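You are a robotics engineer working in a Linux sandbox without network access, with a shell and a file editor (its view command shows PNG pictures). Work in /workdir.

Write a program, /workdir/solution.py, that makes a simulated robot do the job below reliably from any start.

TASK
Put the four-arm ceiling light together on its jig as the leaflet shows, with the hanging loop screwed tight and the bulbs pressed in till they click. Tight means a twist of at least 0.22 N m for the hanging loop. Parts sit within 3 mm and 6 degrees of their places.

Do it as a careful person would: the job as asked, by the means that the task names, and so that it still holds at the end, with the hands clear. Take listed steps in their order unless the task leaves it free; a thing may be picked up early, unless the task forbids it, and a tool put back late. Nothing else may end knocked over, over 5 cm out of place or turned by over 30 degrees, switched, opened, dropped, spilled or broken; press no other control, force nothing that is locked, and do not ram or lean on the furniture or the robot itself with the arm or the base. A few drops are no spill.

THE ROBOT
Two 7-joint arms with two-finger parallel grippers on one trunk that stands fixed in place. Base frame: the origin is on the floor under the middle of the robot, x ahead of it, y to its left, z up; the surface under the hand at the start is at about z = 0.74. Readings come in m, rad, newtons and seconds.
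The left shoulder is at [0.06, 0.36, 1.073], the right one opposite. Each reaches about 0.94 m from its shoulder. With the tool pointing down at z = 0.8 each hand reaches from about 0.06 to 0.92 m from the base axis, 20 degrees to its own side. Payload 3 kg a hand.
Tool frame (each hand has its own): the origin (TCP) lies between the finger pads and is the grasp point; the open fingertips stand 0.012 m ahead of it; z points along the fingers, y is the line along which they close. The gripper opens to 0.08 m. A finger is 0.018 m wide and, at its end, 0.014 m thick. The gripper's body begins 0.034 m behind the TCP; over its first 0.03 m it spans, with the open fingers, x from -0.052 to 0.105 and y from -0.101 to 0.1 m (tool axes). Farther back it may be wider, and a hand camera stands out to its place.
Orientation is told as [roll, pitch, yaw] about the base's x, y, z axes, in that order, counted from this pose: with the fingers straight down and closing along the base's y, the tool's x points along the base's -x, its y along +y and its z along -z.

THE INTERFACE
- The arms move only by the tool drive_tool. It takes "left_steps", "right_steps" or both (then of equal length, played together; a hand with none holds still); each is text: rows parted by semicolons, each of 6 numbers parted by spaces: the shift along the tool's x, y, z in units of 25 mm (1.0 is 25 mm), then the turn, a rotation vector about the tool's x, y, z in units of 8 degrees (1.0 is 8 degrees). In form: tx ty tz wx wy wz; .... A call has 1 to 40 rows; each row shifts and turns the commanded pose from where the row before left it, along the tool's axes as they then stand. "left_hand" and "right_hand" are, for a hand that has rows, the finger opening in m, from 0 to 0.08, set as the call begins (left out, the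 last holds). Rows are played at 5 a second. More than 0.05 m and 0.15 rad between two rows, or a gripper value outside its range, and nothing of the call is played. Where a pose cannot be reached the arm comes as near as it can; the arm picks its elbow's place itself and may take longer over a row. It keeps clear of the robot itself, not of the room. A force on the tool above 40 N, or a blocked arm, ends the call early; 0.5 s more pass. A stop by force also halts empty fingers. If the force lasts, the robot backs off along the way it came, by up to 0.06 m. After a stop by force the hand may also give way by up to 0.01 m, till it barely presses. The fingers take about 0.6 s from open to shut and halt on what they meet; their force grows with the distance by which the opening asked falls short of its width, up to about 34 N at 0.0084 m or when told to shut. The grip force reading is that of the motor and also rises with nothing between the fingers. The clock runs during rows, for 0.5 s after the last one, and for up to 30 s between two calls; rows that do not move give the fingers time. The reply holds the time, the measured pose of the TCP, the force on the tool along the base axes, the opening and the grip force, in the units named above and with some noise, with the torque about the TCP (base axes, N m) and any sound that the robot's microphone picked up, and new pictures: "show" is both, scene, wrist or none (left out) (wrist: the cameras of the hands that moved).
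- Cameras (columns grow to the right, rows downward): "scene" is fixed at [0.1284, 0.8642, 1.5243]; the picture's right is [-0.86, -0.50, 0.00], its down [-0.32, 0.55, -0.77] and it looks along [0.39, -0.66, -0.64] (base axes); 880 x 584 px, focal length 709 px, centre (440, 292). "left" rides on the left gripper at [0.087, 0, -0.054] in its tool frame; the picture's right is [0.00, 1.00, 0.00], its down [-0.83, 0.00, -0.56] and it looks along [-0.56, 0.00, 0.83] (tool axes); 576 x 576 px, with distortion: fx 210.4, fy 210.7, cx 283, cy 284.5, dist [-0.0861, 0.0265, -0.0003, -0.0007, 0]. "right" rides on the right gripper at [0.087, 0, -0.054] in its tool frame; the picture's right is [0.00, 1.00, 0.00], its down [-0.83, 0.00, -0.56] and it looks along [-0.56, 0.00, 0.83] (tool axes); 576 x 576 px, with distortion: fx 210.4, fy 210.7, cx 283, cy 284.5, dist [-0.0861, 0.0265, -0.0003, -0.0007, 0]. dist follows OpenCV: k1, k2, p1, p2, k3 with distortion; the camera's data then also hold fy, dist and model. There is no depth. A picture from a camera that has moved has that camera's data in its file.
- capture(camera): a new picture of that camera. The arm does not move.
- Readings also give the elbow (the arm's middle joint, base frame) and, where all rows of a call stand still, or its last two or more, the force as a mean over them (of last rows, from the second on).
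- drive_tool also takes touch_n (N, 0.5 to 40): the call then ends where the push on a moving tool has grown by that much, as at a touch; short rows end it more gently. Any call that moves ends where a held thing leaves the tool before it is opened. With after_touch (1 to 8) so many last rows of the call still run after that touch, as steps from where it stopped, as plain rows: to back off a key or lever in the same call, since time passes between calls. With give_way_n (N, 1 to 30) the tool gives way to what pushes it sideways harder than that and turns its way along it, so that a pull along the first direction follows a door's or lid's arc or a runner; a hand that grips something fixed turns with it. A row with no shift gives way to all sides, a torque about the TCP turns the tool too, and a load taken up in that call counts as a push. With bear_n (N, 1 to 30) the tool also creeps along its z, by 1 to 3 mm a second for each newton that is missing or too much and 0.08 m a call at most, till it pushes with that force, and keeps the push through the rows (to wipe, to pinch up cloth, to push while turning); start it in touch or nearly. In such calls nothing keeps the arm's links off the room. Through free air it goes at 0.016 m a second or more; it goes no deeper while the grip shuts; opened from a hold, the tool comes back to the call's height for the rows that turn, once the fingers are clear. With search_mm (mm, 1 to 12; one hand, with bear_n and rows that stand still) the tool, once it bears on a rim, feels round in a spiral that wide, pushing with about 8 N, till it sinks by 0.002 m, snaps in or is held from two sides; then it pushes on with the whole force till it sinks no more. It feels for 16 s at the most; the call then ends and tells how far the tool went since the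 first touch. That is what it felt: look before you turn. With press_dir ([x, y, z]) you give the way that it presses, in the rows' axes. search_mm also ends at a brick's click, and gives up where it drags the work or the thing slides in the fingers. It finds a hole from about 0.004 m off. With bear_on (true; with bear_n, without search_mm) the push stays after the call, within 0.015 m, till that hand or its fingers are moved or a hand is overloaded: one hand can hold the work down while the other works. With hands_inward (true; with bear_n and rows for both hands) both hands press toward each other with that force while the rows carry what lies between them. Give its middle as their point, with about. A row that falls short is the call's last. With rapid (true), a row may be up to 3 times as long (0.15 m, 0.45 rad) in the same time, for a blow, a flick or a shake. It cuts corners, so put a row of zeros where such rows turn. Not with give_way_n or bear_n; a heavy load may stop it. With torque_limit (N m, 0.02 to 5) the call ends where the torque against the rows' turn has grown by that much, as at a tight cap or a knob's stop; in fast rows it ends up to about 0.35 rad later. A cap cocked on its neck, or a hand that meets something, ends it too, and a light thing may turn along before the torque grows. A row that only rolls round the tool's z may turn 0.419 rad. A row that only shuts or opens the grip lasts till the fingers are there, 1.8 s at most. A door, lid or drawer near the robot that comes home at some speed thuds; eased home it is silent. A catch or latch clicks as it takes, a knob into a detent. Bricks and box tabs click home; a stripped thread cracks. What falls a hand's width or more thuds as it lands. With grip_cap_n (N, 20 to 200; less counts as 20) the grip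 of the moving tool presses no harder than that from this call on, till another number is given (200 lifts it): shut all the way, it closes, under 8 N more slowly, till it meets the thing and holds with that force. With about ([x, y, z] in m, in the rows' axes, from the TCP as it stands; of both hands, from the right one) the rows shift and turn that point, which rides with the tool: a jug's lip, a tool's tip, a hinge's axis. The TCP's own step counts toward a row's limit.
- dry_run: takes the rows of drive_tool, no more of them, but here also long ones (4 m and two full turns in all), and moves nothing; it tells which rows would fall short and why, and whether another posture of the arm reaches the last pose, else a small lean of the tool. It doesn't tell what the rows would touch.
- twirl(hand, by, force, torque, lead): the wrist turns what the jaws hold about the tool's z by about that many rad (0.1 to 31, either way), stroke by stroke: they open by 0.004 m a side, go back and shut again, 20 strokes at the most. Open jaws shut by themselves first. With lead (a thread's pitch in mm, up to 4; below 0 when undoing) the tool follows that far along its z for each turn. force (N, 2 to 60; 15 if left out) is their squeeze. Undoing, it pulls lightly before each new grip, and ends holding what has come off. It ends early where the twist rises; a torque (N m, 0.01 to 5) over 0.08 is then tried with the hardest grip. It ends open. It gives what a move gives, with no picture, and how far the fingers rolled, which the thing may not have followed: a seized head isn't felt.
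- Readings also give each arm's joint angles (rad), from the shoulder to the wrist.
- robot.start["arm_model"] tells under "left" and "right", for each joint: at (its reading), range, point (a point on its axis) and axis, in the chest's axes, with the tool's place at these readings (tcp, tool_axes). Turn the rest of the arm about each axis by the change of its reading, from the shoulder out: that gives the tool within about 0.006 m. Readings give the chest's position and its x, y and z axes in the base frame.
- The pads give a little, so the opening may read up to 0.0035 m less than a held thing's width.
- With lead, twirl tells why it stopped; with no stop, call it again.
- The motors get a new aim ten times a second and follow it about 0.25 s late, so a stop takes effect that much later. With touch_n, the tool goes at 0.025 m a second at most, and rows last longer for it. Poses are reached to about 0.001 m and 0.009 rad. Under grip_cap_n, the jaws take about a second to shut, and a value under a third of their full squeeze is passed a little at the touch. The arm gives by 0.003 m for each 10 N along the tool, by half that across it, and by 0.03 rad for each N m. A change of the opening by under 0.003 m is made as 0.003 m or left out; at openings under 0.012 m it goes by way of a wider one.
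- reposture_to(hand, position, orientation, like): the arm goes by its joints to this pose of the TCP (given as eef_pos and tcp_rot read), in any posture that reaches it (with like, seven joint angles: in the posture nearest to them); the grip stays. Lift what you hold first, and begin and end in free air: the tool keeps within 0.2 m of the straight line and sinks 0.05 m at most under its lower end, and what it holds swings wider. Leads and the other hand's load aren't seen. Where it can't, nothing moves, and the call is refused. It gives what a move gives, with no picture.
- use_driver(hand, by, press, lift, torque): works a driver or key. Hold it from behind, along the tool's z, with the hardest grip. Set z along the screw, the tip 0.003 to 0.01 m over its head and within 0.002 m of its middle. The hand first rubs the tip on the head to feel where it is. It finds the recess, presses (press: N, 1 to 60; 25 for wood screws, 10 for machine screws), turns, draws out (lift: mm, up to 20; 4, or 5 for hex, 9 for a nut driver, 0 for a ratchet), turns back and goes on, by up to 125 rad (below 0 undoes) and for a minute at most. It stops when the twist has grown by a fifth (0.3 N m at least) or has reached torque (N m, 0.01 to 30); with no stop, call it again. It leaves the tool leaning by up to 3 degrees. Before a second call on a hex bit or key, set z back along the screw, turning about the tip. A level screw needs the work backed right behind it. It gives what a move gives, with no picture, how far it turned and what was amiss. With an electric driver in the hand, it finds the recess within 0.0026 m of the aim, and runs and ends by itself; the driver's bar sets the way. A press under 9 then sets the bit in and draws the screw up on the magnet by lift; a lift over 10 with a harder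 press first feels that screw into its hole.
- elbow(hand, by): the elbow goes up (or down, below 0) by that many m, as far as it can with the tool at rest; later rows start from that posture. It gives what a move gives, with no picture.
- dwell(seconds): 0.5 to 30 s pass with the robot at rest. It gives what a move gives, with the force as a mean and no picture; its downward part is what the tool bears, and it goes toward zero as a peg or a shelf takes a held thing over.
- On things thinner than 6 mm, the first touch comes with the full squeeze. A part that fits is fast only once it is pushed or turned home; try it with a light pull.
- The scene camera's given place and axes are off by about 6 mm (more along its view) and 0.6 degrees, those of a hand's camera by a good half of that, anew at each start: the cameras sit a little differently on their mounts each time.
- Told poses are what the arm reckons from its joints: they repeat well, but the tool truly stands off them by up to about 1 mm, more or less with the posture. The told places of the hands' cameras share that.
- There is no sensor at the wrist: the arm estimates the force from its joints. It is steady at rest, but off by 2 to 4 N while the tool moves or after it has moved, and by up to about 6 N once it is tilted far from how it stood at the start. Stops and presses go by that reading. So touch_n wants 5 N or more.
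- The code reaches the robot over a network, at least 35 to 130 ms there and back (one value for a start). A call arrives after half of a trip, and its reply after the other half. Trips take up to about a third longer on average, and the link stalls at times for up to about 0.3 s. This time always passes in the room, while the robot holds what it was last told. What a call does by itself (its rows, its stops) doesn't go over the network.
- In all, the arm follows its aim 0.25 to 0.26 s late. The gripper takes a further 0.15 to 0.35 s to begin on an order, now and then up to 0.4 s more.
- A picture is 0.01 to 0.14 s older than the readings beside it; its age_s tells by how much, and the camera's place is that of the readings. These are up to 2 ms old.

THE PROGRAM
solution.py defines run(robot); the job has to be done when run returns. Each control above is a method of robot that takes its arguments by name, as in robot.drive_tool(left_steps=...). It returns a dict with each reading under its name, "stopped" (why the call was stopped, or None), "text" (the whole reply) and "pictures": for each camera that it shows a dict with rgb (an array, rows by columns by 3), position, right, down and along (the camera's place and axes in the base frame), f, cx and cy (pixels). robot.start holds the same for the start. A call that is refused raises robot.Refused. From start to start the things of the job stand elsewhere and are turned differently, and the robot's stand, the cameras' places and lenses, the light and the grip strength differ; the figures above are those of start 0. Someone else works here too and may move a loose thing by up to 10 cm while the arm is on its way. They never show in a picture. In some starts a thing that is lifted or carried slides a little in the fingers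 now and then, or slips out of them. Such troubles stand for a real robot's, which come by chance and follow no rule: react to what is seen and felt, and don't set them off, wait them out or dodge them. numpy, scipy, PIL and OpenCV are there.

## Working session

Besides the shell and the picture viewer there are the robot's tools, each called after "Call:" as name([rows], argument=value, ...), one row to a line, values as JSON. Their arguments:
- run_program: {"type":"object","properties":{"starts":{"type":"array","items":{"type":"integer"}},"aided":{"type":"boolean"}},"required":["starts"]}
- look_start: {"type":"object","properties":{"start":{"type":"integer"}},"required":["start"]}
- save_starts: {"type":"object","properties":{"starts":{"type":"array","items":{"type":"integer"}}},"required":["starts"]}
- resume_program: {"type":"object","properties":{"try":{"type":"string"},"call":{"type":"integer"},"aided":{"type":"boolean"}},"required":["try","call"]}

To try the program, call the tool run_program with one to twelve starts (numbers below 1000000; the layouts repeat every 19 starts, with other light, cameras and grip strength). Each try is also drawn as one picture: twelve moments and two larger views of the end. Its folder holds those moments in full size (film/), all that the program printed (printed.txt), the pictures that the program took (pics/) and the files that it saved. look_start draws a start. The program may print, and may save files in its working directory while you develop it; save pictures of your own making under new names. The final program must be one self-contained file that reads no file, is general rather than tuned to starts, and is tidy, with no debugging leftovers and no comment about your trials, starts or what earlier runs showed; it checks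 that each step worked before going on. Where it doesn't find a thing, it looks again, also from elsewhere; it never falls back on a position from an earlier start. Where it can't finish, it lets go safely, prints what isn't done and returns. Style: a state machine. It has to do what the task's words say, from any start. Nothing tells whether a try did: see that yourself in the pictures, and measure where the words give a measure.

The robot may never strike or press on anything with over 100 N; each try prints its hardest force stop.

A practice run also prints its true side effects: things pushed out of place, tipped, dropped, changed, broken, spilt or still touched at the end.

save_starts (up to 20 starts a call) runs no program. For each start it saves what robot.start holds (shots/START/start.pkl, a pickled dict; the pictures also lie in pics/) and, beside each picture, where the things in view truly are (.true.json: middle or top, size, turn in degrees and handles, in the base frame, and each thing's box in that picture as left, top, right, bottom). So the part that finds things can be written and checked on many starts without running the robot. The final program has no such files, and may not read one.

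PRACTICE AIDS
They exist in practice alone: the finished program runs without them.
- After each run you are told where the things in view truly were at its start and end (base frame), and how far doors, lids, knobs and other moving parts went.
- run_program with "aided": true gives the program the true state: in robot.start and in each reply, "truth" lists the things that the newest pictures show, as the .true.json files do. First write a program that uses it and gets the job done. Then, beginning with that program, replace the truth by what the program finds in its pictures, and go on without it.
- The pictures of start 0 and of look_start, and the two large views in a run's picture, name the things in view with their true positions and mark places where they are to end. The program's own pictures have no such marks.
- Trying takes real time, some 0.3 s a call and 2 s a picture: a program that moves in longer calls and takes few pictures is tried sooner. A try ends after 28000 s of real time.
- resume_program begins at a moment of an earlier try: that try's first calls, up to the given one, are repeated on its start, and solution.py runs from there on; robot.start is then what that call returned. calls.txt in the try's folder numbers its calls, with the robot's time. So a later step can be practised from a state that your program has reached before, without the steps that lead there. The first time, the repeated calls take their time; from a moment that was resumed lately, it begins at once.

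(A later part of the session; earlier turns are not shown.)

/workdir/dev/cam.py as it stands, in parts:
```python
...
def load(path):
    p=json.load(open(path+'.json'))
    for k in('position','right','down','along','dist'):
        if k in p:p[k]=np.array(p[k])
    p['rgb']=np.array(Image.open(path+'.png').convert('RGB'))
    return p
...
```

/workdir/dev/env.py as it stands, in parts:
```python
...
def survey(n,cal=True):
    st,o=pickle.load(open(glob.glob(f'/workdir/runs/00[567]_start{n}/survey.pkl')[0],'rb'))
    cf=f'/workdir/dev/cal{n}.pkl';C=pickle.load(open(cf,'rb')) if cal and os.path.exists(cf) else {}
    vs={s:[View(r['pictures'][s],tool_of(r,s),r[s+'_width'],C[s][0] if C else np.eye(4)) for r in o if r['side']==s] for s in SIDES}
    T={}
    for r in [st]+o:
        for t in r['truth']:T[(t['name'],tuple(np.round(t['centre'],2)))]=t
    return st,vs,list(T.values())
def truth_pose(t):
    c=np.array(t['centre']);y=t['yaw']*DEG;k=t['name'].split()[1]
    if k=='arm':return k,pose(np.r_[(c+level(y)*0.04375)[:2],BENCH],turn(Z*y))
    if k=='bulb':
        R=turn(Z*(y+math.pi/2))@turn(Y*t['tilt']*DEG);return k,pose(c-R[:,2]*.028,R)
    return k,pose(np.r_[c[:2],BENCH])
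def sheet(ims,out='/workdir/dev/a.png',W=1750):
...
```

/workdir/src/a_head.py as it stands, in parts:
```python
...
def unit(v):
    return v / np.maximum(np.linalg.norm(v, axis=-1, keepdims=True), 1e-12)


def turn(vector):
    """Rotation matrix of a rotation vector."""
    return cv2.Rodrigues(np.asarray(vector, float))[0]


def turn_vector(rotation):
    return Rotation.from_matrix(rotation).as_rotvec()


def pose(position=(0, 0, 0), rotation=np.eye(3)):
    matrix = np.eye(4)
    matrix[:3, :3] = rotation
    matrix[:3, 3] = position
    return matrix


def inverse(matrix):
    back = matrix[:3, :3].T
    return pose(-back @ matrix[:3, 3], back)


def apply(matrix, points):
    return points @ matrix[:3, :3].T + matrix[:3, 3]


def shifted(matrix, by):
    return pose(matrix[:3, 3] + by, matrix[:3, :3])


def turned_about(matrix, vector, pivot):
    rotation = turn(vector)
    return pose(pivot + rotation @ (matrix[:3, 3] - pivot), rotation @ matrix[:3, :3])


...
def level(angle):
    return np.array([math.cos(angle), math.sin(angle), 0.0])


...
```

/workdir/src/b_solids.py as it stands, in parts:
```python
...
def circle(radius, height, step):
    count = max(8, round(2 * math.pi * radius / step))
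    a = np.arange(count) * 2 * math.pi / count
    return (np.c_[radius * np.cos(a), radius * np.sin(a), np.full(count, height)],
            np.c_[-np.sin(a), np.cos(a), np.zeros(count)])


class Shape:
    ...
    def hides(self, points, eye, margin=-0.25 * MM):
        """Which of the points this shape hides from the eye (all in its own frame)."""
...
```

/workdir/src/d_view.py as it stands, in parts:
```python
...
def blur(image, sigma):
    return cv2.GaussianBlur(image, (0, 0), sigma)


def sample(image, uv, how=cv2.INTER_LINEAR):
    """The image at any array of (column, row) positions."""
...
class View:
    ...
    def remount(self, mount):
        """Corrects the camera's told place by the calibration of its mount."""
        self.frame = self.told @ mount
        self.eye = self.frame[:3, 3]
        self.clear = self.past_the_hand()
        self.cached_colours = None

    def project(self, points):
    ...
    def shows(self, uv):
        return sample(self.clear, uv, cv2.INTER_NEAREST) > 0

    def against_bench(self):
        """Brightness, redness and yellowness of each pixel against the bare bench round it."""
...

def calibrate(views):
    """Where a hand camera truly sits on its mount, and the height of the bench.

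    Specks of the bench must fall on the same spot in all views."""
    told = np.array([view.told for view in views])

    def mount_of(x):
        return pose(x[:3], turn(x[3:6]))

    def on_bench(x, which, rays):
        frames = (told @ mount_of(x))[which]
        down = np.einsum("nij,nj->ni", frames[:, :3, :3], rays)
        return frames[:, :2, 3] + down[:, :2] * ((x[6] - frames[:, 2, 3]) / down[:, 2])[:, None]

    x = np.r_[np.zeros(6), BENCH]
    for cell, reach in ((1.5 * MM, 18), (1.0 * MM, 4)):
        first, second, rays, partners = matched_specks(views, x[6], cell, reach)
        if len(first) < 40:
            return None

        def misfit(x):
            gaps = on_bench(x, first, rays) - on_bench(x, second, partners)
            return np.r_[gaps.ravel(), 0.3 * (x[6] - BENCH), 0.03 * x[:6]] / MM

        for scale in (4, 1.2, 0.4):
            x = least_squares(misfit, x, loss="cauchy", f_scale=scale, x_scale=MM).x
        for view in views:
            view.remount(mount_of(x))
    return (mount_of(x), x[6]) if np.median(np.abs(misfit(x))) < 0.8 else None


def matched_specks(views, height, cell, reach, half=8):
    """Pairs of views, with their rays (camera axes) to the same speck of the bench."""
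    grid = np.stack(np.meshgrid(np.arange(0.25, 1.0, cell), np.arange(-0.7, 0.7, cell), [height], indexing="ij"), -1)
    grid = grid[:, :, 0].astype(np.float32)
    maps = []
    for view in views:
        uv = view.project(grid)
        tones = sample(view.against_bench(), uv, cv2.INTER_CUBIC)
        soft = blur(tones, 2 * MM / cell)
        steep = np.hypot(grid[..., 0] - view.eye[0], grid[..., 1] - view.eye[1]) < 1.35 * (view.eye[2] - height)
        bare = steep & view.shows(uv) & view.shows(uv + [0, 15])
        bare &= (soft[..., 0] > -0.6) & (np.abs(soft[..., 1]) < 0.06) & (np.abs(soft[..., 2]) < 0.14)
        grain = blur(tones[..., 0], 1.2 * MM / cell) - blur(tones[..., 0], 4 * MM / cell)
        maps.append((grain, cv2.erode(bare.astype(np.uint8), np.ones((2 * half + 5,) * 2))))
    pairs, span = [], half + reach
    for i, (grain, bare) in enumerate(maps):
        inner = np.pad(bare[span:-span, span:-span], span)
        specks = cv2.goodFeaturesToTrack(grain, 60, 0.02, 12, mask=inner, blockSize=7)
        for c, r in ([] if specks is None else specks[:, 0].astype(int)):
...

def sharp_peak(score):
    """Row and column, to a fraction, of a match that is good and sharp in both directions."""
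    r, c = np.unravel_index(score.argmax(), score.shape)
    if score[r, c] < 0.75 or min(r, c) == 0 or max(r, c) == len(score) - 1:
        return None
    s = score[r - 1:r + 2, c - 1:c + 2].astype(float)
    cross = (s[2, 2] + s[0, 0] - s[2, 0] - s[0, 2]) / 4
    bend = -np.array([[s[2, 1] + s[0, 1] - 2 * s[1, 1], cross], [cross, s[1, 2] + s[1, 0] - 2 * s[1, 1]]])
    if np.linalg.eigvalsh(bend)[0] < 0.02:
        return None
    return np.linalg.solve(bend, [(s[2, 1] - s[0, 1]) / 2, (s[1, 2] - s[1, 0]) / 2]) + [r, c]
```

View /workdir/start0/pics/000_scene.png

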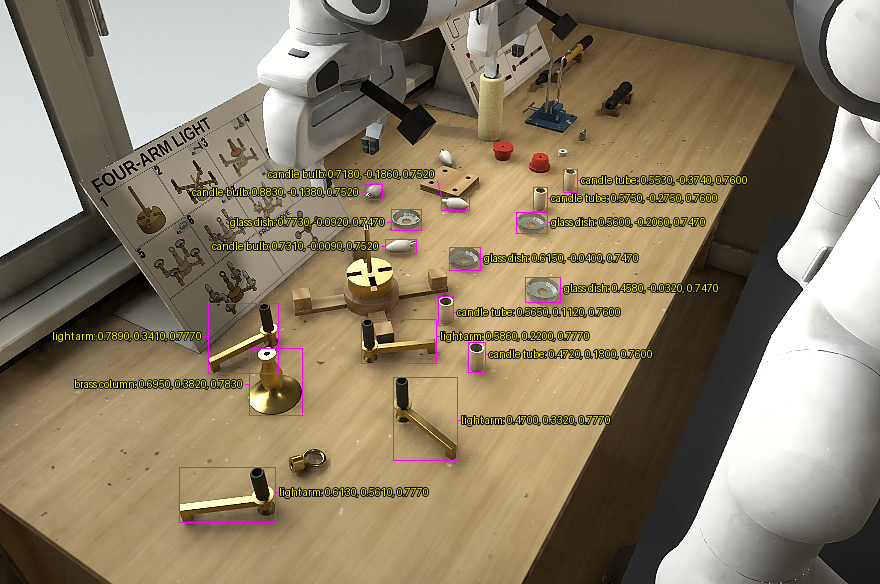

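```bash
cd /workdir; cat solution.py; cat dev/t5.py; cat dev/truth.txt | head -60
```

```text
import numpy as np, math
from scipy.spatial.transform import Rotation as Rot
R0=np.diag([-1.,1.,-1.])
def rpy(r=0,p=0,y=0): return Rot.from_euler('xyz',[r,p,y]).as_matrix()@R0
def rpyd(r=0,p=0,y=0): return rpy(*np.radians([r,p,y]))
class H:
    def __init__(s,robot,side):
        s.r=robot;s.s=side;s.last=robot.start
    def pose(s):
        return np.array(s.last[s.s+'_eef_pos']),rpy(*s.last[s.s+'_tcp_rot'])
    def rows(s,pts,v=0.03,w=0.12):
        p,R=s.pose();out=[]
        for q,Q in pts:
            q=np.array(q,float);Q=R if Q is None else Q
            rv=Rot.from_matrix(R.T@Q).as_rotvec()
            n=max(1,math.ceil(max(np.linalg.norm(q-p)/v,np.linalg.norm(rv)/w)))
            for i in range(n):
                Ri=R@Rot.from_rotvec(rv*i/n).as_matrix()
                out.append(np.r_[Ri.T@(q-p)/n/0.025,rv/n/math.radians(8)])
            p,R=q,Q
        return out
    def play(s,rows,grip=None,**kw):
        for i in range(0,len(rows),40):
            a={s.s+'_steps':';'.join(' '.join('%.5f'%x for x in r) for r in rows[i:i+40])}
            if grip is not None:a[s.s+'_hand']=grip
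            s.last=s.r.drive_tool(**a,**kw)
        return s.last
    def go(s,p,R=None,v=0.03,w=0.12,grip=None,**kw):
        return s.play(s.rows([(p,R)],v,w),grip,**kw)
    def still(s,n=1,grip=None,**kw):
        return s.play([np.zeros(6)]*n,grip,**kw)
    def say(s,tag=''):
        l=s.last;k=s.s
        print(tag,'t',l['time'],l[k+'_eef_pos'],np.round(np.degrees(l[k+'_tcp_rot']),2),'F',l[k+'_wrist_force'],'T',l[k+'_torque'],'w',l[k+'_width'],l[k+'_gripper_force'],'stop',l['stopped'])
import pickle
def run(robot):
    out=[]
    V=[(0.45,0.52,1.04,0,0),(0.72,0.52,1.04,-80,0),(0.72,0.32,1.04,-160,0),(0.68,0.10,1.04,70,0),(0.80,0.36,1.04,0,0),(0.50,0.14,1.04,0,0)]
    for side,sg in (('left',1),('right',-1)):
        h=H(robot,side);o=H(robot,'right' if sg>0 else 'left')
        if sg>0:
            o.go([0.35,-0.5,1.12],rpyd());h.last=o.last
        else: h.last=last
        for x,y,z,yaw,pitch in V:
            p,R=h.pose();y0=h.last[side+'_tcp_rot'][2]
            mid=rpyd(0,0,(np.degrees(y0)+sg*yaw)/2)
            q=np.array([x,sg*y,z])
            h.play(h.rows([((p+q)/2,mid),(q,rpyd(0,pitch,sg*yaw))],0.045,0.14)+[np.zeros(6)]*2,show='wrist')
            r=dict(h.last);r['side']=side;out.append(r)
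        if sg>0:h.go([0.35,sg*0.5,1.12],rpyd());last=h.last
    pickle.dump((dict(robot.start),out),open('survey.pkl','wb'))
from env import *
for n in range(int(sys.argv[1]),20,2):
    st,vs,T=survey(n,False);C={};t=time.time()
    for s in SIDES:C[s]=calibrate(vs[s])
    print(n,*[(np.r_[c[0][:3,3],turn_vector(c[0][:3,:3]),c[1]]*1e3 if c else None) for c in C.values()],round(time.time()-t,1),flush=True)
    if all(C.values()):pickle.dump(C,open(f'cal{n}.pkl','wb'))
--- 0
   brass column [0.695, 0.382, 0.783] [0.076, 0.076, 0.085] 11.0 0 [0.74, 0.825] {}
   candle bulb [0.718, -0.186, 0.752] [0.025, 0.025, 0.056] 100.0 89 [0.734, 0.77] {}
   candle bulb [0.731, -0.009, 0.752] [0.025, 0.025, 0.056] 118.0 94 [0.735, 0.769] {}
   candle bulb [0.883, -0.138, 0.752] [0.025, 0.025, 0.056] -10.0 94 [0.735, 0.769] {}
   candle tube [0.472, 0.18, 0.76] [0.024, 0.024, 0.041] -149.0 0 [0.74, 0.781] {}
   candle tube [0.553, -0.374, 0.76] [0.024, 0.024, 0.041] 140.0 0 [0.74, 0.781] {}
   candle tube [0.565, 0.112, 0.76] [0.024, 0.024, 0.041] 23.0 0 [0.74, 0.781] {}
   candle tube [0.575, -0.275, 0.76] [0.024, 0.024, 0.041] -53.0 0 [0.74, 0.781] {}
   glass dish [0.458, -0.032, 0.747] [0.058, 0.058, 0.014] 61.0 0 [0.74, 0.754] {}
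   glass dish [0.56, -0.206, 0.747] [0.058, 0.058, 0.014] -89.0 0 [0.74, 0.754] {}
   glass dish [0.615, -0.04, 0.747] [0.058, 0.058, 0.014] 99.0 0 [0.74, 0.754] {}
   glass dish [0.773, -0.092, 0.747] [0.058, 0.058, 0.014] -81.0 0 [0.74, 0.754] {}
   light arm [0.47, 0.332, 0.777] [0.114, 0.026, 0.075] -15.0 0 [0.74, 0.815] {}
   light arm [0.586, 0.22, 0.777] [0.114, 0.026, 0.075] 39.0 0 [0.74, 0.815] {}
   light arm [0.613, 0.561, 0.777] [0.114, 0.026, 0.075] -141.0 0 [0.74, 0.815] {}
   light arm [0.789, 0.341, 0.777] [0.114, 0.026, 0.075] -109.0 0 [0.74, 0.815] {}
--- 1
   brass column [0.892, 0.288, 0.783] [0.076, 0.076, 0.085] 174.0 0 [0.74, 0.825] {}
   candle bulb [0.567, -0.421, 0.752] [0.025, 0.025, 0.056] -165.0 94 [0.735, 0.769] {}
   candle bulb [0.57, -0.233, 0.752] [0.025, 0.025, 0.056] -58.0 94 [0.735, 0.769] {}
   candle bulb [0.665, -0.179, 0.752] [0.025, 0.025, 0.056] 72.0 94 [0.735, 0.769] {}
   candle tube [0.525, -0.158, 0.76] [0.024, 0.024, 0.041] -66.0 0 [0.74, 0.781] {}
   candle tube [0.525, -0.041, 0.76] [0.024, 0.024, 0.041] -148.0 0 [0.74, 0.781] {}
   candle tube [0.634, -0.076, 0.76] [0.024, 0.024, 0.041] 45.0 0 [0.74, 0.781] {}
   candle tube [0.821, -0.46, 0.76] [0.024, 0.024, 0.041] 125.0 0 [0.74, 0.781] {}
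   glass dish [0.48, -0.314, 0.747] [0.058, 0.058, 0.014] -100.0 0 [0.74, 0.754] {}
   glass dish [0.61, 0.012, 0.747] [0.058, 0.058, 0.014] -150.0 0 [0.74, 0.754] {}
   glass dish [0.694, -0.074, 0.747] [0.058, 0.058, 0.014] -88.0 0 [0.74, 0.754] {}
   glass dish [0.874, -0.3, 0.747] [0.058, 0.058, 0.014] 152.0 0 [0.74, 0.754] {}
   light arm [0.493, 0.126, 0.777] [0.114, 0.026, 0.075] 60.0 0 [0.74, 0.815] {}
   light arm [0.63, 0.135, 0.777] [0.114, 0.026, 0.075] 137.0 0 [0.74, 0.815] {}
   light arm [0.659, 0.405, 0.777] [0.114, 0.026, 0.075] -70.0 0 [0.74, 0.815] {}
   light arm [0.808, 0.076, 0.777] [0.114, 0.026, 0.075] 87.0 0 [0.74, 0.815] {}
--- 2
   brass column [0.747, 0.559, 0.783] [0.076, 0.076, 0.085] -154.0 0 [0.74, 0.825] {}
   candle bulb [0.563, 0.117, 0.752] [0.025, 0.025, 0.056] -134.0 94 [0.735, 0.769] {}
   candle bulb [0.762, -0.187, 0.753] [0.025, 0.025, 0.056] 60.0 76 [0.731, 0.775] {}
   candle bulb [0.913, -0.165, 0.752] [0.025, 0.025, 0.056] 177.0 94 [0.735, 0.769] {}
   candle tube [0.65, -0.246, 0.76] [0.024, 0.024, 0.041] -179.0 0 [0.74, 0.781] {}
   candle tube [0.671, -0.303, 0.76] [0.024, 0.024, 0.041] 104.0 0 [0.74, 0.781] {}
   candle tube [0.687, 0.024, 0.76] [0.024, 0.024, 0.041] -44.0 0 [0.74, 0.781] {}
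   candle tube [0.755, -0.339, 0.76] [0.024, 0.024, 0.041] -112.0 0 [0.74, 0.781] {}
   glass dish [0.482, -0.11, 0.747] [0.058, 0.058, 0.014] -171.0 0 [0.74, 0.754] {}
   glass dish [0.604, -0.316, 0.747] [0.058, 0.058, 0.014] 80.0 0 [0.74, 0.754] {}
   glass dish [0.797, 0.106, 0.747] [0.058, 0.058, 0.014] 92.0 0 [0.74, 0.754] {}
   glass dish [0.848, -0.395, 0.747] [0.058, 0.058, 0.014] 48.0 0 [0.74, 0.754] {}
   light arm [0.452, 0.267, 0.777] [0.114, 0.026, 0.075] 32.0 0 [0.74, 0.815] {}
   light arm [0.542, 0.585, 0.777] [0.114, 0.026, 0.075] -24.0 0 [0.74, 0.815] {}
   light arm [0.588, 0.348, 0.777] [0.114, 0.026, 0.075] 0.0 0 [0.74, 0.815] {}
   light arm [0.647, 0.257, 0.777] [0.114, 0.026, 0.075] -155.0 0 [0.74, 0.815] {}
--- 3
   brass column [0.874, 0.328, 0.783] [0.076, 0.076, 0.085] 153.0 0 [0.74, 0.825] {}
   candle bulb [0.603, -0.479, 0.752] [0.025, 0.025, 0.056] -33.0 94 [0.735, 0.769] {}
   candle bulb [0.663, -0.344, 0.752] [0.025, 0.025, 0.056] 51.0 94 [0.735, 0.769] {}
   candle bulb [0.806, -0.434, 0.752] [0.025, 0.025, 0.056] -78.0 94 [0.735, 0.769] {}
   candle tube [0.579, -0.153, 0.76] [0.024, 0.024, 0.041] 140.0 0 [0.74, 0.781] {}
   candle tube [0.652, -0.595, 0.76] [0.024, 0.024, 0.041] 167.0 0 [0.74, 0.781] {}
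   candle tube [0.693, -0.211, 0.76] [0.024, 0.024, 0.041] 98.0 0 [0.74, 0.781] {}
   candle tube [0.715, -0.133, 0.76] [0.024, 0.024, 0.041] -35.0 0 [0.74, 0.781] {}
```

```bash
cd /workdir/dev; cat > /tmp/q.py <<'E'
import pickle,numpy as np
np.set_printoptions(precision=2,suppress=True,linewidth=200)
st=pickle.load(open('/workdir/shots/0/start.pkl','rb'))
print(st.keys()); 
m=st['arm_model'];print(m.keys());print(m['left'])
o=pickle.load(open('/workdir/runs/004_start0/survey.pkl','rb'))
for r in o:
    s=r.get('side') or list(r['pictures'])[0]
    print(s,np.array(r[s+'_eef_pos']),np.degrees(r[s+'_tcp_rot']).round(),np.array(r[s+'_joint angles']),np.array(r[s+'_elbow']))
st,o=pickle.load(open('/workdir/runs/005_start1/survey.pkl','rb'))
for r in o:
    s=r.get('side')
    print(s,np.array(r[s+'_eef_pos']),np.degrees(r[s+'_tcp_rot']).round(),np.array(r[s+'_joint angles']),np.array(r[s+'_elbow']))
print(o[0]['text'])
for n in range(0,19,3):
    st=pickle.load(open(f'/workdir/shots/{n}/start.pkl','rb'));print(st['chest position'],st['chest axes'],st['left_eef_pos'],st['right_eef_pos'],st['arm_model']['left']['joints'][0] if 'joints' in st['arm_model']['left'] else '')
E
python /tmp/q.py; ls ../runs/004_start0; cat ../runs/004_start0/calls.txt | cut -c1-150 | head -8
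```

```text
dict_keys(['stopped', 'text', 'time', 'left_eef_pos', 'left_tcp_rot', 'left_wrist_force', 'left_torque', 'left_width', 'left_gripper_force', 'left_joint angles', 'left_elbow', 'right_eef_pos', 'right_tcp_rot', 'right_wrist_force', 'right_torque', 'right_width', 'right_gripper_force', 'right_joint angles', 'right_elbow', 'chest position', 'chest axes', 'pictures', 'arm_model'])
dict_keys(['left', 'right'])
{'at': [0.03735, -0.11153, 0.05568, 2.05181, 0.00646, 1.20096, 0.09041], 'range': [[-2.86234, 2.86234], [-1.72788, 1.72788], [-2.86234, 2.86234], [0.10472, 3.03687], [-2.86234, 2.86234], [-0.57596, 3.12414], [-3.64774, 2.07694]], 'point': [[0.06, 0.36, 0.0], [0.06, 0.36, 0.0], [0.0249, 0.3613, 0.314], [0.1065, 0.3537, 0.3232], [0.4927, 0.3181, 0.2614], [0.4927, 0.3181, 0.2614], [0.5804, 0.3102, 0.1544]], 'axis': [[0.0, 0.0, -1.0], [0.0374, 0.9993, 0.0], [0.1112, -0.0042, -0.9938], [0.0926, 0.9957, 0.0062], [-0.9287, 0.0841, 0.3613], [0.0903, 0.9959, 0.0002], [-0.0002, -0.0001, 1.0]], 'slides': [False, False, False, False, False, False, False], 'tcp': [0.5804, 0.3102, 0.0544], 'tool_axes': [[-1.0, 0.0, -0.0002], [0.0, 1.0, 0.0001], [0.0002, 0.0001, -1.0]]}
left [0.45 0.52 1.03] [0. 0. 0.] [-0.17 -0.34 -0.22  2.54 -0.09  0.94 -0.32] [0.03 0.37 1.4 ]
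left [0.7  0.5  1.03] [  0.   0. -80.] [-0.08  0.36 -0.15  1.69  0.06  1.09 -1.65] [0.25 0.39 1.34]
left [0.7  0.32 1.03] [   0.    0. -160.] [-0.04  0.32  0.12  1.75 -0.04  1.07 -2.7 ] [0.24 0.36 1.35]
left [0.68 0.1  1.03] [ 0. -0. 70.] [ 0.62  0.43 -0.26  1.61  0.12  1.13  1.55] [0.24 0.26 1.33]
left [0.74 0.28 1.05] [-0.  0. -0.] [ 0.25  0.45 -0.16  1.51  0.08  1.19  0.07] [0.27 0.32 1.32]
left [0.46 0.14 1.03] [ 0. 15.  0.] [ 0.46 -0.09 -0.    2.25  0.12  1.22  0.41] [0.11 0.34 1.4 ]
left [0.5  0.25 0.95] [  -0.    0. -110.] [ 0.46 -0.09 -0.22  2.52 -0.03  0.71 -1.66] [0.11 0.35 1.39]
left [0.5  0.25 0.95] [ -0. -30. -20.] [ 0.64 -0.15 -0.32  2.83  0.44 -0.07 -0.48] [0.1  0.36 1.4 ]
left [0.5  0.25 0.95] [ 0. -0. 80.] [-0.15 -0.1   0.4   2.52  0.06  0.71  1.6 ] [0.11 0.34 1.4 ]
right [ 0.45 -0.52  1.03] [ 0.  0. -0.] [ 0.02 -0.36 -0.39  2.53 -0.17  0.95 -0.25] [ 0.02 -0.39  1.4 ]
right [ 0.7  -0.5   1.03] [ 0.  0. 80.] [ 0.12  0.38 -0.38  1.68  0.16  1.11 -1.71] [ 0.25 -0.37  1.34]
right [ 0.7  -0.32  1.03] [ -0.   1. 160.] [ 0.15  0.31 -0.1   1.76  0.03  1.06 -2.75] [ 0.23 -0.34  1.35]
right [ 0.68 -0.1   1.03] [ -0.   0. -70.] [ 0.82  0.46 -0.51  1.59  0.24  1.15  1.47] [ 0.23 -0.24  1.32]
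right [ 0.74 -0.28  1.05] [ 0.  0. -0.] [ 0.42  0.47 -0.38  1.51  0.18  1.2   0.02] [ 0.26 -0.3   1.32]
right [ 0.46 -0.14  1.03] [-0. 15.  0.] [ 0.68 -0.09 -0.22  2.25  0.1   1.22  0.42] [ 0.11 -0.34  1.39]
right [ 0.5  -0.25  0.95] [ -0.  -0. 110.] [ 0.78 -0.11 -0.54  2.53 -0.08  0.7  -1.62] [ 0.12 -0.36  1.39]
right [ 0.5  -0.25  0.95] [  0. -30.  20.] [ 0.68 -0.16 -0.42  2.84  0.17 -0.07 -0.28] [ 0.1  -0.37  1.4 ]
right [ 0.5  -0.25  0.95] [  0.  -0. -80.] [ 0.04 -0.09  0.2   2.52  0.02  0.71  1.63] [ 0.11 -0.34  1.39]
left [0.45 0.52 1.04] [0. 0. 0.] [-0.13 -0.36 -0.26  2.52 -0.11  0.97 -0.3 ] [0.02 0.38 1.4 ]
left [0.72 0.52 1.04] [ -0.   0. -80.] [-0.08  0.44 -0.19  1.55  0.09  1.16 -1.68] [0.26 0.39 1.33]
left [0.72 0.32 1.04] [   0.    0. -160.] [-0.02  0.37  0.09  1.65 -0.04  1.12 -2.71] [0.25 0.36 1.34]
left [0.68 0.1  1.04] [-0.  0. 70.] [ 0.65  0.42 -0.3   1.59  0.14  1.15  1.54] [0.23 0.26 1.33]
left [0.8  0.36 1.04] [ 0. -0. -0.] [ 0.13  0.67 -0.19  1.19  0.12  1.3  -0.06] [0.32 0.34 1.27]
left [0.5  0.14 1.04] [ 0.  0. -0.] [ 0.52 -0.13 -0.05  2.3  -0.01  0.97  0.47] [0.1  0.34 1.4 ]
right [ 0.45 -0.52  1.04] [-0.  0.  0.] [-0.07 -0.36 -0.3   2.52 -0.14  0.97 -0.28] [ 0.02 -0.38  1.4 ]
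right [ 0.72 -0.52  1.04] [-0. -0. 80.] [-0.04  0.44 -0.24  1.56  0.11  1.16 -1.7 ] [ 0.27 -0.39  1.33]
right [ 0.72 -0.32  1.04] [ -0.   0. 160.] [ 0.02  0.37  0.04  1.65 -0.02  1.12 -2.72] [ 0.25 -0.35  1.34]
right [ 0.68 -0.1   1.04] [  0.   0. -70.] [ 0.72  0.43 -0.39  1.59  0.17  1.15  1.52] [ 0.23 -0.25  1.33]
right [ 0.8  -0.36  1.04] [-0.  0.  0.] [ 0.17  0.68 -0.26  1.17  0.16  1.31 -0.08] [ 0.32 -0.34  1.27]
right [ 0.5  -0.14  1.04] [0. 0. 0.] [ 0.54 -0.13 -0.07  2.3  -0.01  0.97  0.47] [ 0.1  -0.34  1.4 ]
time: 5.4
left_eef_pos: [0.4494, 0.5207, 1.0404]
left_tcp_rot: [0.0, 0.0, 0.0]
left_wrist_force: [1.6, -1.1, -2.1]
left_mean force: [0.98, -0.74, -2.4]
left_torque: [0.15, 0.22, 0.0]
left_width: 0.0799
left_gripper_force: 0.1
left_joint angles: [-0.126, -0.358, -0.257, 2.522, -0.108, 0.97, -0.305]
left_elbow: [0.0219, 0.3761, 1.3969]
right_eef_pos: [0.3489, -0.5, 1.1195]
right_tcp_rot: [0.003, 0.0, 0.0]
right_wrist_force: [-1.8, 1.3, -0.5]
right_mean force: [-1.64, 0.84, -0.3]
right_torque: [-0.08, -0.34, 0.0]
right_width: 0.0799
right_gripper_force: 0.0
right_joint angles: [-0.143, -0.787, -0.253, 2.62, -0.182, 1.297, -0.274]
right_elbow: [-0.1081, -0.356, 1.353]
left joints allow a turn about the tool's z of: [4.014, -2.618]
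chest position: [-0.0001, -0.0001, 1.0731]
chest axes: [[1.0, 0.0, 0.0], [0.0, 1.0, 0.0], [0.0, 0.0, 1.0]]
[-0.0, 0.0001, 1.073] [[1.0, 0.0004, 0.0], [-0.0004, 1.0, 0.0], [0.0, 0.0, 1.0]] [0.5803, 0.3104, 1.1275] [0.6084, -0.1434, 1.085] 
[-0.0, -0.0001, 1.0728] [[1.0, 0.0, 0.0], [0.0, 1.0, 0.0], [0.0, 0.0, 1.0]] [0.3331, 0.0428, 1.1319] [0.4653, -0.3533, 1.0884] 
[0.0001, -0.0001, 1.0728] [[1.0, 0.0004, 0.0], [-0.0004, 1.0, 0.0], [0.0, 0.0, 1.0]] [0.4975, 0.3993, 1.0837] [0.5338, -0.1523, 1.0888] 
[-0.0001, 0.0, 1.0729] [[1.0, 0.0, 0.0], [0.0, 1.0, 0.0], [0.0, 0.0, 1.0]] [0.5, 0.1647, 1.1218] [0.5582, -0.3272, 1.0894] 
[-0.0, -0.0, 1.0732] [[1.0, 0.0004, 0.0], [-0.0004, 1.0, 0.0], [0.0, 0.0, 1.0]] [0.5681, 0.1857, 1.1667] [0.5679, -0.3916, 1.1005] 
[0.0, 0.0001, 1.073] [[1.0, 0.0004, 0.0], [-0.0004, 1.0, 0.0], [0.0, 0.0, 1.0]] [0.4341, 0.2789, 1.1849] [0.5152, -0.1238, 1.0786] 
[-0.0002, 0.0001, 1.0729] [[1.0, 0.0004, 0.0], [-0.0004, 1.0, 0.0], [0.0, 0.0, 1.0]] [0.6409, 0.2107, 1.1633] [0.607, -0.2544, 1.1636] 
calls.txt
film
film.png
pics
printed.txt
solution.py
survey.pkl
1 3.6 s drive_tool
2 6.0 s drive_tool
3 9.3 s drive_tool
4 12.5 s drive_tool
5 19.7 s drive_tool
6 22.9 s drive_tool
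7 25.7 s drive_tool
8 30.0 s drive_tool
```

```bash
cd /workdir; python - <<'E'
s=open('src/d_view.py').read()
a=s.index('def calibrate(views):');b=s.index('def sharp_peak')
s=s[:a]+'''def calibrate(views):
    """Where a hand camera truly sits on its mount, or None if the pictures do not tell.

    Specks of the bench must fall on the same spot in all views."""
    told = np.array([view.told for view in views])

    def mount_of(x):
        return pose(x[:3], turn(x[3:]))

    def on_bench(x, which, rays):
        frames = (told @ mount_of(x))[which]
        down = np.einsum("nij,nj->ni", frames[:, :3, :3], rays)
        return frames[:, :2, 3] + down[:, :2] * ((BENCH - frames[:, 2, 3]) / down[:, 2])[:, None]

    def misfit(x):
        gaps = on_bench(x, first, rays) - on_bench(x, second, partners)
        return np.r_[gaps.ravel(), 0.03 * x] / MM

    x = np.zeros(6)
    for cell, reach in ((1.5 * MM, 18), (1.0 * MM, 4)):
        first, second, rays, partners = matched_specks(views, cell, reach)
        if len(first) < 40:
            return None
        for scale in (4, 1.2, 0.4):
            x = least_squares(misfit, x, loss="cauchy", f_scale=scale, x_scale=MM).x
        for view in views:
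            view.remount(mount_of(x))
    return mount_of(x) if np.median(np.abs(misfit(x))) < 0.8 else None


def matched_specks(views, cell, reach, half=8):
    """Pairs of views, with their rays (camera axes) to the same speck of the bench."""
    grid = np.stack(np.meshgrid(np.arange(0.25, 1.0, cell), np.arange(-0.7, 0.7, cell), [BENCH], indexing="ij"), -1)
    grid = grid[:, :, 0].astype(np.float32)
    maps = []
    for view in views:
        uv = view.project(grid)
        tones = sample(view.against_bench(), uv, cv2.INTER_CUBIC)
        soft = blur(tones, 2 * MM / cell)
        steep = np.hypot(grid[..., 0] - view.eye[0], grid[..., 1] - view.eye[1]) < 1.35 * (view.eye[2] - BENCH)
'''+s[s.index("        bare = steep & view.shows(uv)"):]
open('src/d_view.py','w').write(s)
s=open('dev/env.py').read().replace("C[s][0] if C else","C[s] if C else")
open('dev/env.py','w').write(s)
E
cd dev; rm cal*.pkl; cat > t5.py <<'E'
from env import *
for n in range(int(sys.argv[1]),20,2):
    st,vs,T=survey(n,False);C={};t=time.time()
    for s in SIDES:C[s]=calibrate(vs[s])
    print(n,*[(np.r_[c[:3,3],turn_vector(c[:3,:3])]*1e3 if c is not None else None) for c in C.values()],round(time.time()-t,1),flush=True)
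    if all(c is not None for c in C.values()):pickle.dump(C,open(f'cal{n}.pkl','wb'))
E
export OMP_NUM_THREADS=1 OPENBLAS_NUM_THREADS=1; python t5.py 1 > o1 & python t5.py 2 > o2; wait; cat o1 o2
```

```text
1 [ 3.71  2.82 -3.87 -1.56  3.83 -0.21] [-1.77  0.5   3.28 -0.8   5.82 -1.24] 5.5
3 [ 2.4  -3.06 -1.32 -2.29  2.31 -2.29] [ 3.15 -0.6   0.12 -1.97  1.94 -0.18] 5.2
5 [-1.59  2.76 -1.38 -0.19 -1.97  3.15] [ 3.78  1.26 -4.44  0.57  2.47  2.89] 5.5
7 [ 1.02 -0.68 -1.47 -7.58  1.75  1.45] [-0.02  3.77 -7.26  6.73  2.72 -0.3 ] 5.1
9 [-1.42  1.81  5.06 -0.07 -2.57 -5.95] [ 1.22 -0.67 -1.68  0.28  3.03 -4.3 ] 5.5
11 [-0.15  1.72 -3.74  0.68  4.13 -3.6 ] [-3.1   2.03  4.82 -2.36  5.86  1.2 ] 5.0
13 [-2.94  0.87  0.12 -2.82  4.64  0.77] [ 2.93 -2.82 -1.2   1.44 -0.48 -0.09] 5.3
15 [ 0.36  7.   -5.7  -3.52  1.31 -3.46] [-0.17 -2.02  4.59 -3.12  6.12  0.05] 5.2
17 [ 0.85 -0.08  3.53  5.96  0.86  0.34] [ 3.22 -3.54 -3.12 -0.03  5.3  -5.94] 4.7
19 [-3.07 -2.77 -4.13 -2.43 -5.53  7.15] [ 1.39 -0.46  1.17 -3.83  5.43 -5.56] 4.5
2 [-2.63  2.92  4.73 -1.59  1.23  2.85] [6.17 1.17 3.01 2.45 3.87 2.9 ] 4.6
4 [ 0.26  1.46 -2.43  1.4   1.56  5.01] [ 2.06 -1.68  1.58 -6.16  0.27 -4.58] 5.0
6 [ 1.35 -0.95 -4.53  5.76 -3.74 -8.25] [-2.31 -2.29 -3.13 -5.09 -1.5  -6.23] 5.2
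8 [ 1.25  3.78  3.8   0.74 -4.01  0.96] [ 0.78 -0.38 -1.93 -2.03  9.33  1.18] 5.1
10 [ 1.87 -1.37  7.37  2.02 -4.71  1.63] [-0.71  4.96  2.79  2.14  4.29 -1.35] 4.1
12 [ 0.28 -1.21 -0.25 -1.72  3.46 -1.27] [ -2.     2.38   4.32 -11.97   4.78   0.04] 4.2
14 [ 1.7  -0.52 -4.3  -2.21 -1.78 -3.55] [-0.51  5.66  0.33  1.7  -4.07 -2.12] 5.1
16 [-0.24 -1.06  2.94 -4.4   2.14 -0.47] [ 1.02 -3.91 -2.38  0.77  2.03 -6.21] 4.8
18 [ 1.53 -2.99  0.2   0.49  3.02  4.62] [-2.79 -1.79  1.95 -4.09  0.05 -6.67] 5.1
```

```bash
cd /workdir/dev; cat > t6.py <<'E'
from env import *
ims=[]
for n,s,k in ((1,'left',3),(2,'right',4),(7,'right',5),(12,'left',4),(15,'right',1),(18,'left',1)):
    st,vs,T=survey(n);v=vs[s][k]
    ims.append(v.rgb[:430])
sheet(ims)
E
python t6.py
```

```text
(no output)
```

View /workdir/dev/a.png

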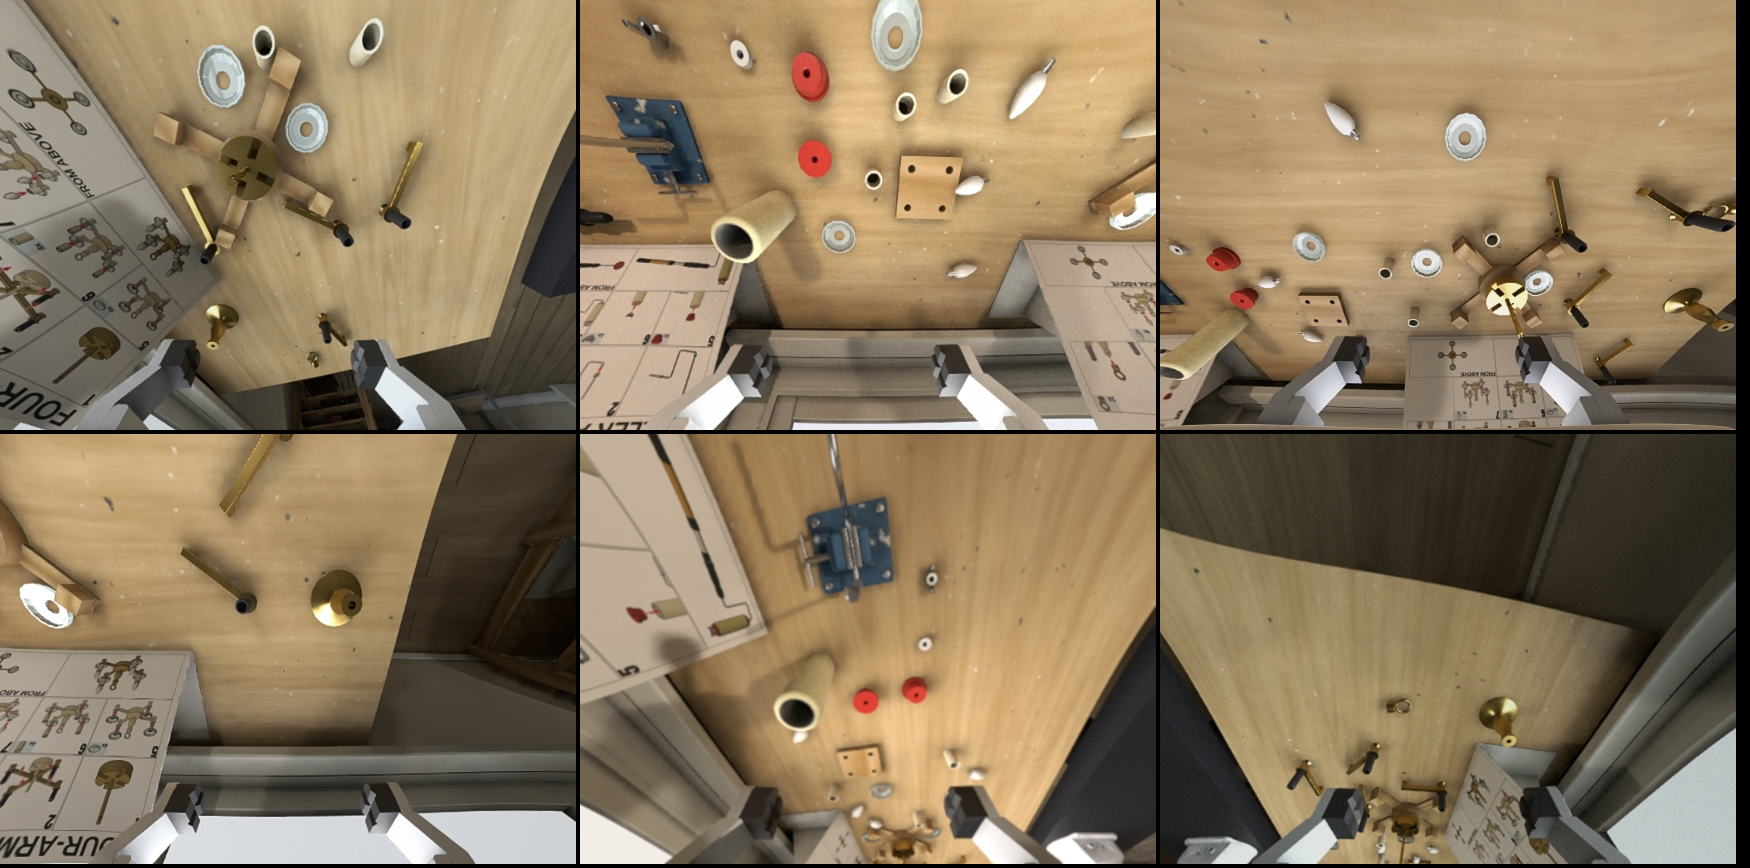

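```bash
cd /workdir; cat > src/e_fit.py <<'E'


# ------------------------------------------------- measuring by the outline

def shifts(*vectors):
    """Ways in which a pose may be off: one row (shift, turn about the origin) for each."""
    return [np.r_[v, 0, 0, 0] for v in vectors]


def turns(pivot, *vectors):
    return [np.r_[np.cross(pivot, v), v] for v in vectors]


def moved(matrix, twist):
    pivot = matrix[:3, 3]
    return shifted(turned_about(matrix, twist[3:], pivot), twist[:3] + np.cross(twist[3:], pivot))


class Outline:
    """The lines of a shape in some views, and the edges that the pictures have near them.

    For a carried shape the pose is told in the tool frame."""

    STEP = 0.25     # pixels between the samples across a line

    def __init__(self, shape, place, views, others=(), carried=False):
        self.sights = []
        for view in views:
            carrier = view.tool if carried else np.eye(4)
            frame = carrier @ place
            away = np.linalg.norm(apply(frame, shape.middle) - view.eye)
            points, tangents = shape.outline(apply(inverse(frame), view.eye), np.clip(away / 110, MM, 3 * MM))
            points, tangents = apply(frame, points), tangents @ frame[:3, :3].T
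            seen = view.shows(view.project(points))
            for other, other_place in others:
                back = inverse(other_place)
                seen[seen] = ~other.hides(apply(back, points[seen]), apply(back, view.eye), 0.3 * MM)
            if seen.any():
                points, uv = points[seen], view.project(points[seen])
                along = unit(view.project(points + tangents[seen] * 1e-4) - uv)
                across = along[:, ::-1] * [1, -1]
                gain = np.stack([((view.project(points + axis * 1e-5) - uv) * across).sum(1) / 1e-5
                                 for axis in carrier[:3, :3].T], 1)
                lever = np.c_[gain, np.cross(apply(inverse(carrier), points), gain)]
                self.sights.append((view, uv, along, across, lever))
        self.levers = np.vstack([np.zeros((0, 6))] + [sight[-1] for sight in self.sights])

    def edges(self, reach):
        """For each sample, the strength (0 to 1) of the edges at each offset, and their exact offsets."""
        ticks = np.arange(-round(reach / self.STEP) - 3, round(reach / self.STEP) + 4) * self.STEP
        strengths, offsets = [], []
        for view, uv, along, across, _ in self.sights:
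            spots = uv[:, None] + ticks[:, None] * across[:, None]
            before, middle, after = (sample(view.rgb, spots + k * along[:, None], cv2.INTER_CUBIC).astype(np.float32)
                                     for k in (-0.9, 0, 0.9))
            colour = (before + middle + after) / 3
            rise = np.linalg.norm(colour[:, 4:] - colour[:, :-4], axis=-1)
            slant = np.linalg.norm(after - before, axis=-1)[:, 3:-3] / 1.8
            faint = 4 + 0.07 * colour.mean(-1)[:, 3:-3]
            low, top, high = rise[:, :-2], rise[:, 1:-1], rise[:, 2:]
            peak = (top >= low) & (top > high) & view.shows(spots[:, 3:-3])
            strengths.append(peak * top ** 2 / (top ** 2 + faint ** 2 + 2 * slant ** 2))
            offsets.append(ticks[3:-3] + self.STEP * peak * 0.5 * (low - high) / np.minimum(low + high - 2 * top, -1e-6))
        return np.vstack(strengths), np.vstack(offsets)

    def best_match(self, ways):
        """The amounts of the given ways of moving that bring most lines onto edges."""
        slopes = self.levers @ ways.T
        reach = float(np.clip(2.2 * np.percentile(np.linalg.norm(slopes, axis=1), 90), 2, 24))
        strength, _ = self.edges(reach)
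        rows, middle = np.arange(len(slopes)), strength.shape[1] // 2
        chance = np.random.default_rng(0)
        tries, scatter = np.zeros((1, len(ways))), 1.1
        for width in (max(reach / 6, 1.0), max(reach / 12, 0.8), 0.7, 0.6):
            wide = cv2.GaussianBlur(strength.astype(np.float32), (0, 1), width / self.STEP) * width / self.STEP * 2.5
            wide = np.pad(np.minimum(wide, 1), ((0, 0), (1, 1)))
            tries = np.repeat(tries, 600 // len(tries), 0)
            tries = tries + scatter * chance.standard_normal(tries.shape)
            columns = np.clip(np.rint(tries @ slopes.T / self.STEP) + middle + 1, 0, wide.shape[1] - 1).astype(int)
            scores = wide[rows, columns].mean(1) - 0.006 * (tries ** 2).sum(1)
            tries, scatter = tries[np.argsort(-scores)[:12]], scatter * 0.35
        return tries[0]

    def nearest_edges(self, reach):
        strength, offset = self.edges(reach)
        chosen = np.arange(len(offset)), (strength * np.exp(-0.5 * (offset / (0.6 * reach)) ** 2)).argmax(1)
        return strength[chosen], offset[chosen]

    def support(self):
        """The share of the lines that lie on an edge."""
        if len(self.levers) < 12:
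            return 0.0
        strength, offset = self.nearest_edges(1.5)
        return float(np.mean(strength * np.exp(-0.5 * (offset / 0.7) ** 2)))


def measure(shape, place, views, ways, others=(), carried=False):
    """Fits a pose to the pictures.  Returns it with the share of the outline that agrees."""
    ways, gone = np.array(ways), np.zeros(len(ways))
    for reach in (None, 2.5, 1.5, 1.5):
        outline = Outline(shape, place, views, others, carried)
        if len(outline.levers) < 12:
            return place, 0.0
        if reach is None:
            step = outline.best_match(ways)
        else:
            slopes, step = outline.levers @ ways.T, np.zeros(len(ways))
            strength, offset = outline.nearest_edges(reach)
            for _ in range(6):
                weight = strength / (1 + ((offset - slopes @ step) / (0.3 * reach)) ** 2)
                step = np.linalg.solve(slopes.T @ (slopes * weight[:, None]) + 1.5 * np.eye(len(ways)),
                                       slopes.T @ (weight * offset) - 1.5 * gone)
        place, gone = moved(place, step @ ways), gone + step
    return place, Outline(shape, place, views, others, carried).support()
E
cat >> dev/env.py <<'E'
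def overlay(items,v,size=430,pad=8,flip=True,focus=None):
    """items: (shape, world pose)"""
    uvs=[]
    for S,T in items:
        p,t=S.outline(apply(inverse(T),v.eye),max(1.0*MM,np.linalg.norm(T[:3,3]-v.eye)/150));uv=v.project(apply(T,p));uvs.append(uv[v.shows(uv)])
    uv=uvs[0] if focus is None else v.project(np.array(focus))
    if len(uv)==0:return Image.new('RGB',(20,20))
    lo=np.clip(uv.min(0)-pad,0,575);hi=np.clip(uv.max(0)+pad,0,575);z=size/max(max(hi-lo),1)
    M=np.array([[z,0,-lo[0]*z],[0,z,-lo[1]*z]]);im=cv2.warpAffine(v.rgb,M,tuple(np.maximum((hi-lo)*z,2).astype(int)),flags=cv2.INTER_CUBIC)
    for k,uv in enumerate(uvs):
        for u in (uv-lo)*z:cv2.circle(im,tuple(np.round(u).astype(int)),1,[(0,255,255),(255,0,255),(0,255,0)][k%3],-1)
    im=Image.fromarray(im)
    return im.rotate(180) if flip else im
SH={'arm':ARM,'column':COLUMN,'dish':DISH,'tube':TUBE,'bulb':BULB,'loop':LOOP}
E
cd dev; cat > t7.py <<'E'
from env import *
rng=np.random.default_rng(1);R={}
for n in map(int,sys.argv[1:]):
    st,vs,T=survey(n);V=vs['left']+vs['right']
    for t in T:
        k,P=truth_pose(t);S=SH[k];c=apply(P,S.middle)
        near=sorted([v for v in V if v.shows(v.project(c[None]))[0]],key=lambda v:np.linalg.norm(v.eye-c))[:3]
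        ways=shifts(X*2.5*MM,Y*2.5*MM)+(turns(c,Z*4*DEG) if k in('arm','bulb') else [])
        P0=moved(P,rng.standard_normal(len(ways))@np.array(ways));t0=time.time()
        Q,s=measure(S,P0,near,ways);dt=time.time()-t0
        e=(apply(Q,S.middle)-c)[:2]/MM
        P1=shifted(P,level(rng.uniform(0,6.3))*0.03);_,s1=measure(S,P1,near,ways)
        R.setdefault(k,[]).append((np.linalg.norm(e),s,s1,dt))
        if np.linalg.norm(e)>1.8:print(n,k,c,e,round(s,2),len(near))
for k,r in R.items():
    r=np.array(r);print(k,len(r),'err',np.percentile(r[:,0],[50,90,100]),'sup',np.percentile(r[:,1],[0,10,50]),'false',np.percentile(r[:,2],[50,90,100]),'t',r[:,3].mean().round(2))
E
export OMP_NUM_THREADS=1 OPENBLAS_NUM_THREADS=1; python t7.py 1 2 3 4 5 6 7 8 9 > o1 & python t7.py 10 11 12 13 14 15 16 17 18 19 > o2; wait; cat o1 o2
```

```text
1 dish [ 0.87 -0.3   0.75] [-1.29 -1.27] 0.76 3
1 bulb [ 0.57 -0.23  0.75] [-1.57 -1.  ] 0.41 3
2 bulb [ 0.76 -0.19  0.75] [ 1.96 -0.37] 0.28 3
3 bulb [ 0.6  -0.48  0.75] [-1.15 -4.66] 0.39 3
4 tube [ 0.82 -0.38  0.76] [1.29 2.12] 0.4 3
4 bulb [ 0.48 -0.08  0.75] [-3.38  5.21] 0.25 3
5 dish [ 0.59 -0.46  0.75] [ 0.8  -1.83] 0.65 3
5 dish [ 0.86 -0.44  0.75] [ 1.48 -1.93] 0.84 3
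5 tube [ 0.68 -0.24  0.76] [ 1.48 -1.9 ] 0.77 3
5 dish [ 0.46 -0.43  0.75] [ 1.16 -2.15] 0.64 3
5 tube [ 0.59 -0.26  0.76] [ 1.32 -1.4 ] 0.73 3
5 bulb [ 0.83 -0.53  0.75] [ 0.71 -2.93] 0.38 3
5 bulb [ 0.79 -0.43  0.75] [ 1.29 -1.93] 0.42 3
5 bulb [ 0.69 -0.35  0.75] [-1.66 -3.56] 0.34 3
6 bulb [0.65 0.09 0.75] [-0.92  2.4 ] 0.3 3
7 tube [ 0.6  -0.24  0.76] [ 2.02 -0.18] 0.77 3
7 bulb [ 0.38 -0.27  0.75] [-1.   -1.85] 0.41 3
7 bulb [ 0.9  -0.43  0.75] [0.69 1.77] 0.47 3
7 bulb [ 0.64 -0.5   0.75] [1.94 0.18] 0.46 3
9 bulb [ 0.62 -0.38  0.75] [-0.39  1.88] 0.42 3
arm 36 err [0.63 1.24 1.62] sup [0.61 0.64 0.7 ] false [0.2  0.34 0.37] t 0.19
dish 36 err [0.89 1.78 2.44] sup [0.49 0.52 0.65] false [0.11 0.18 0.21] t 0.07
tube 36 err [0.83 1.72 2.48] sup [0.4  0.54 0.72] false [0.13 0.23 0.25] t 0.07
column 9 err [0.77 1.2  1.21] sup [0.69 0.71 0.75] false [0.13 0.16 0.18] t 0.09
bulb 27 err [1.57 3.38 6.21] sup [0.25 0.3  0.39] false [0.15 0.2  0.24] t 0.06
10 dish [ 0.51 -0.52  0.75] [-3.18 -2.66] 0.58 3
11 bulb [ 0.45 -0.14  0.75] [ 1.16 -1.81] 0.35 3
11 bulb [ 0.55 -0.19  0.75] [ 1.93 -0.8 ] 0.38 3
11 bulb [ 0.66 -0.48  0.75] [ 2.71 -0.23] 0.55 3
12 bulb [ 0.52 -0.25  0.75] [-1.69 -1.23] 0.38 3
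12 bulb [ 0.5  -0.36  0.75] [-1.73 -1.05] 0.35 3
13 bulb [ 0.69 -0.05  0.75] [-0.49  2.98] 0.35 3
14 dish [ 0.52 -0.17  0.75] [1.72 0.66] 0.59 3
14 tube [ 0.77 -0.02  0.76] [ 1.85 -0.38] 0.53 3
14 dish [ 0.71 -0.21  0.75] [2.03 0.66] 0.57 3
14 bulb [ 0.74 -0.13  0.75] [ 4.29 -0.8 ] 0.32 3
14 bulb [ 0.72 -0.42  0.75] [-4.4   2.37] 0.34 3
14 bulb [ 0.52 -0.32  0.75] [ 2.05 -0.3 ] 0.4 3
15 arm [0.66 0.37 0.78] [ 8.22 -2.78] 0.49 3
15 bulb [0.77 0.01 0.75] [ 1.55 -2.19] 0.3 3
15 bulb [ 0.87 -0.36  0.75] [-2.34 -1.36] 0.31 3
16 tube [ 0.93 -0.31  0.76] [1.64 1.16] 0.69 3
16 tube [ 0.48 -0.33  0.76] [2.   1.16] 0.64 3
17 bulb [ 0.86 -0.19  0.75] [-1.83 -0.52] 0.39 3
18 bulb [ 0.75 -0.28  0.75] [-0.08 -2.  ] 0.44 3
19 tube [0.47 0.18 0.76] [-0.78  1.79] 0.57 3
19 dish [ 0.56 -0.21  0.75] [-0.8   1.66] 0.71 3
19 tube [ 0.55 -0.37  0.76] [-1.04  1.53] 0.76 3
arm 40 err [0.73 1.56 8.68] sup [0.49 0.55 0.67] false [0.16 0.3  0.37] t 0.18
dish 40 err [0.88 1.75 4.14] sup [0.47 0.56 0.64] false [0.1  0.16 0.19] t 0.07
tube 40 err [0.74 1.85 2.31] sup [0.45 0.53 0.71] false [0.14 0.17 0.22] t 0.07
column 10 err [0.61 1.18 1.33] sup [0.62 0.67 0.72] false [0.12 0.16 0.16] t 0.1
bulb 30 err [1.32 2.75 5.  ] sup [0.3  0.33 0.4 ] false [0.15 0.2  0.29] t 0.06
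```

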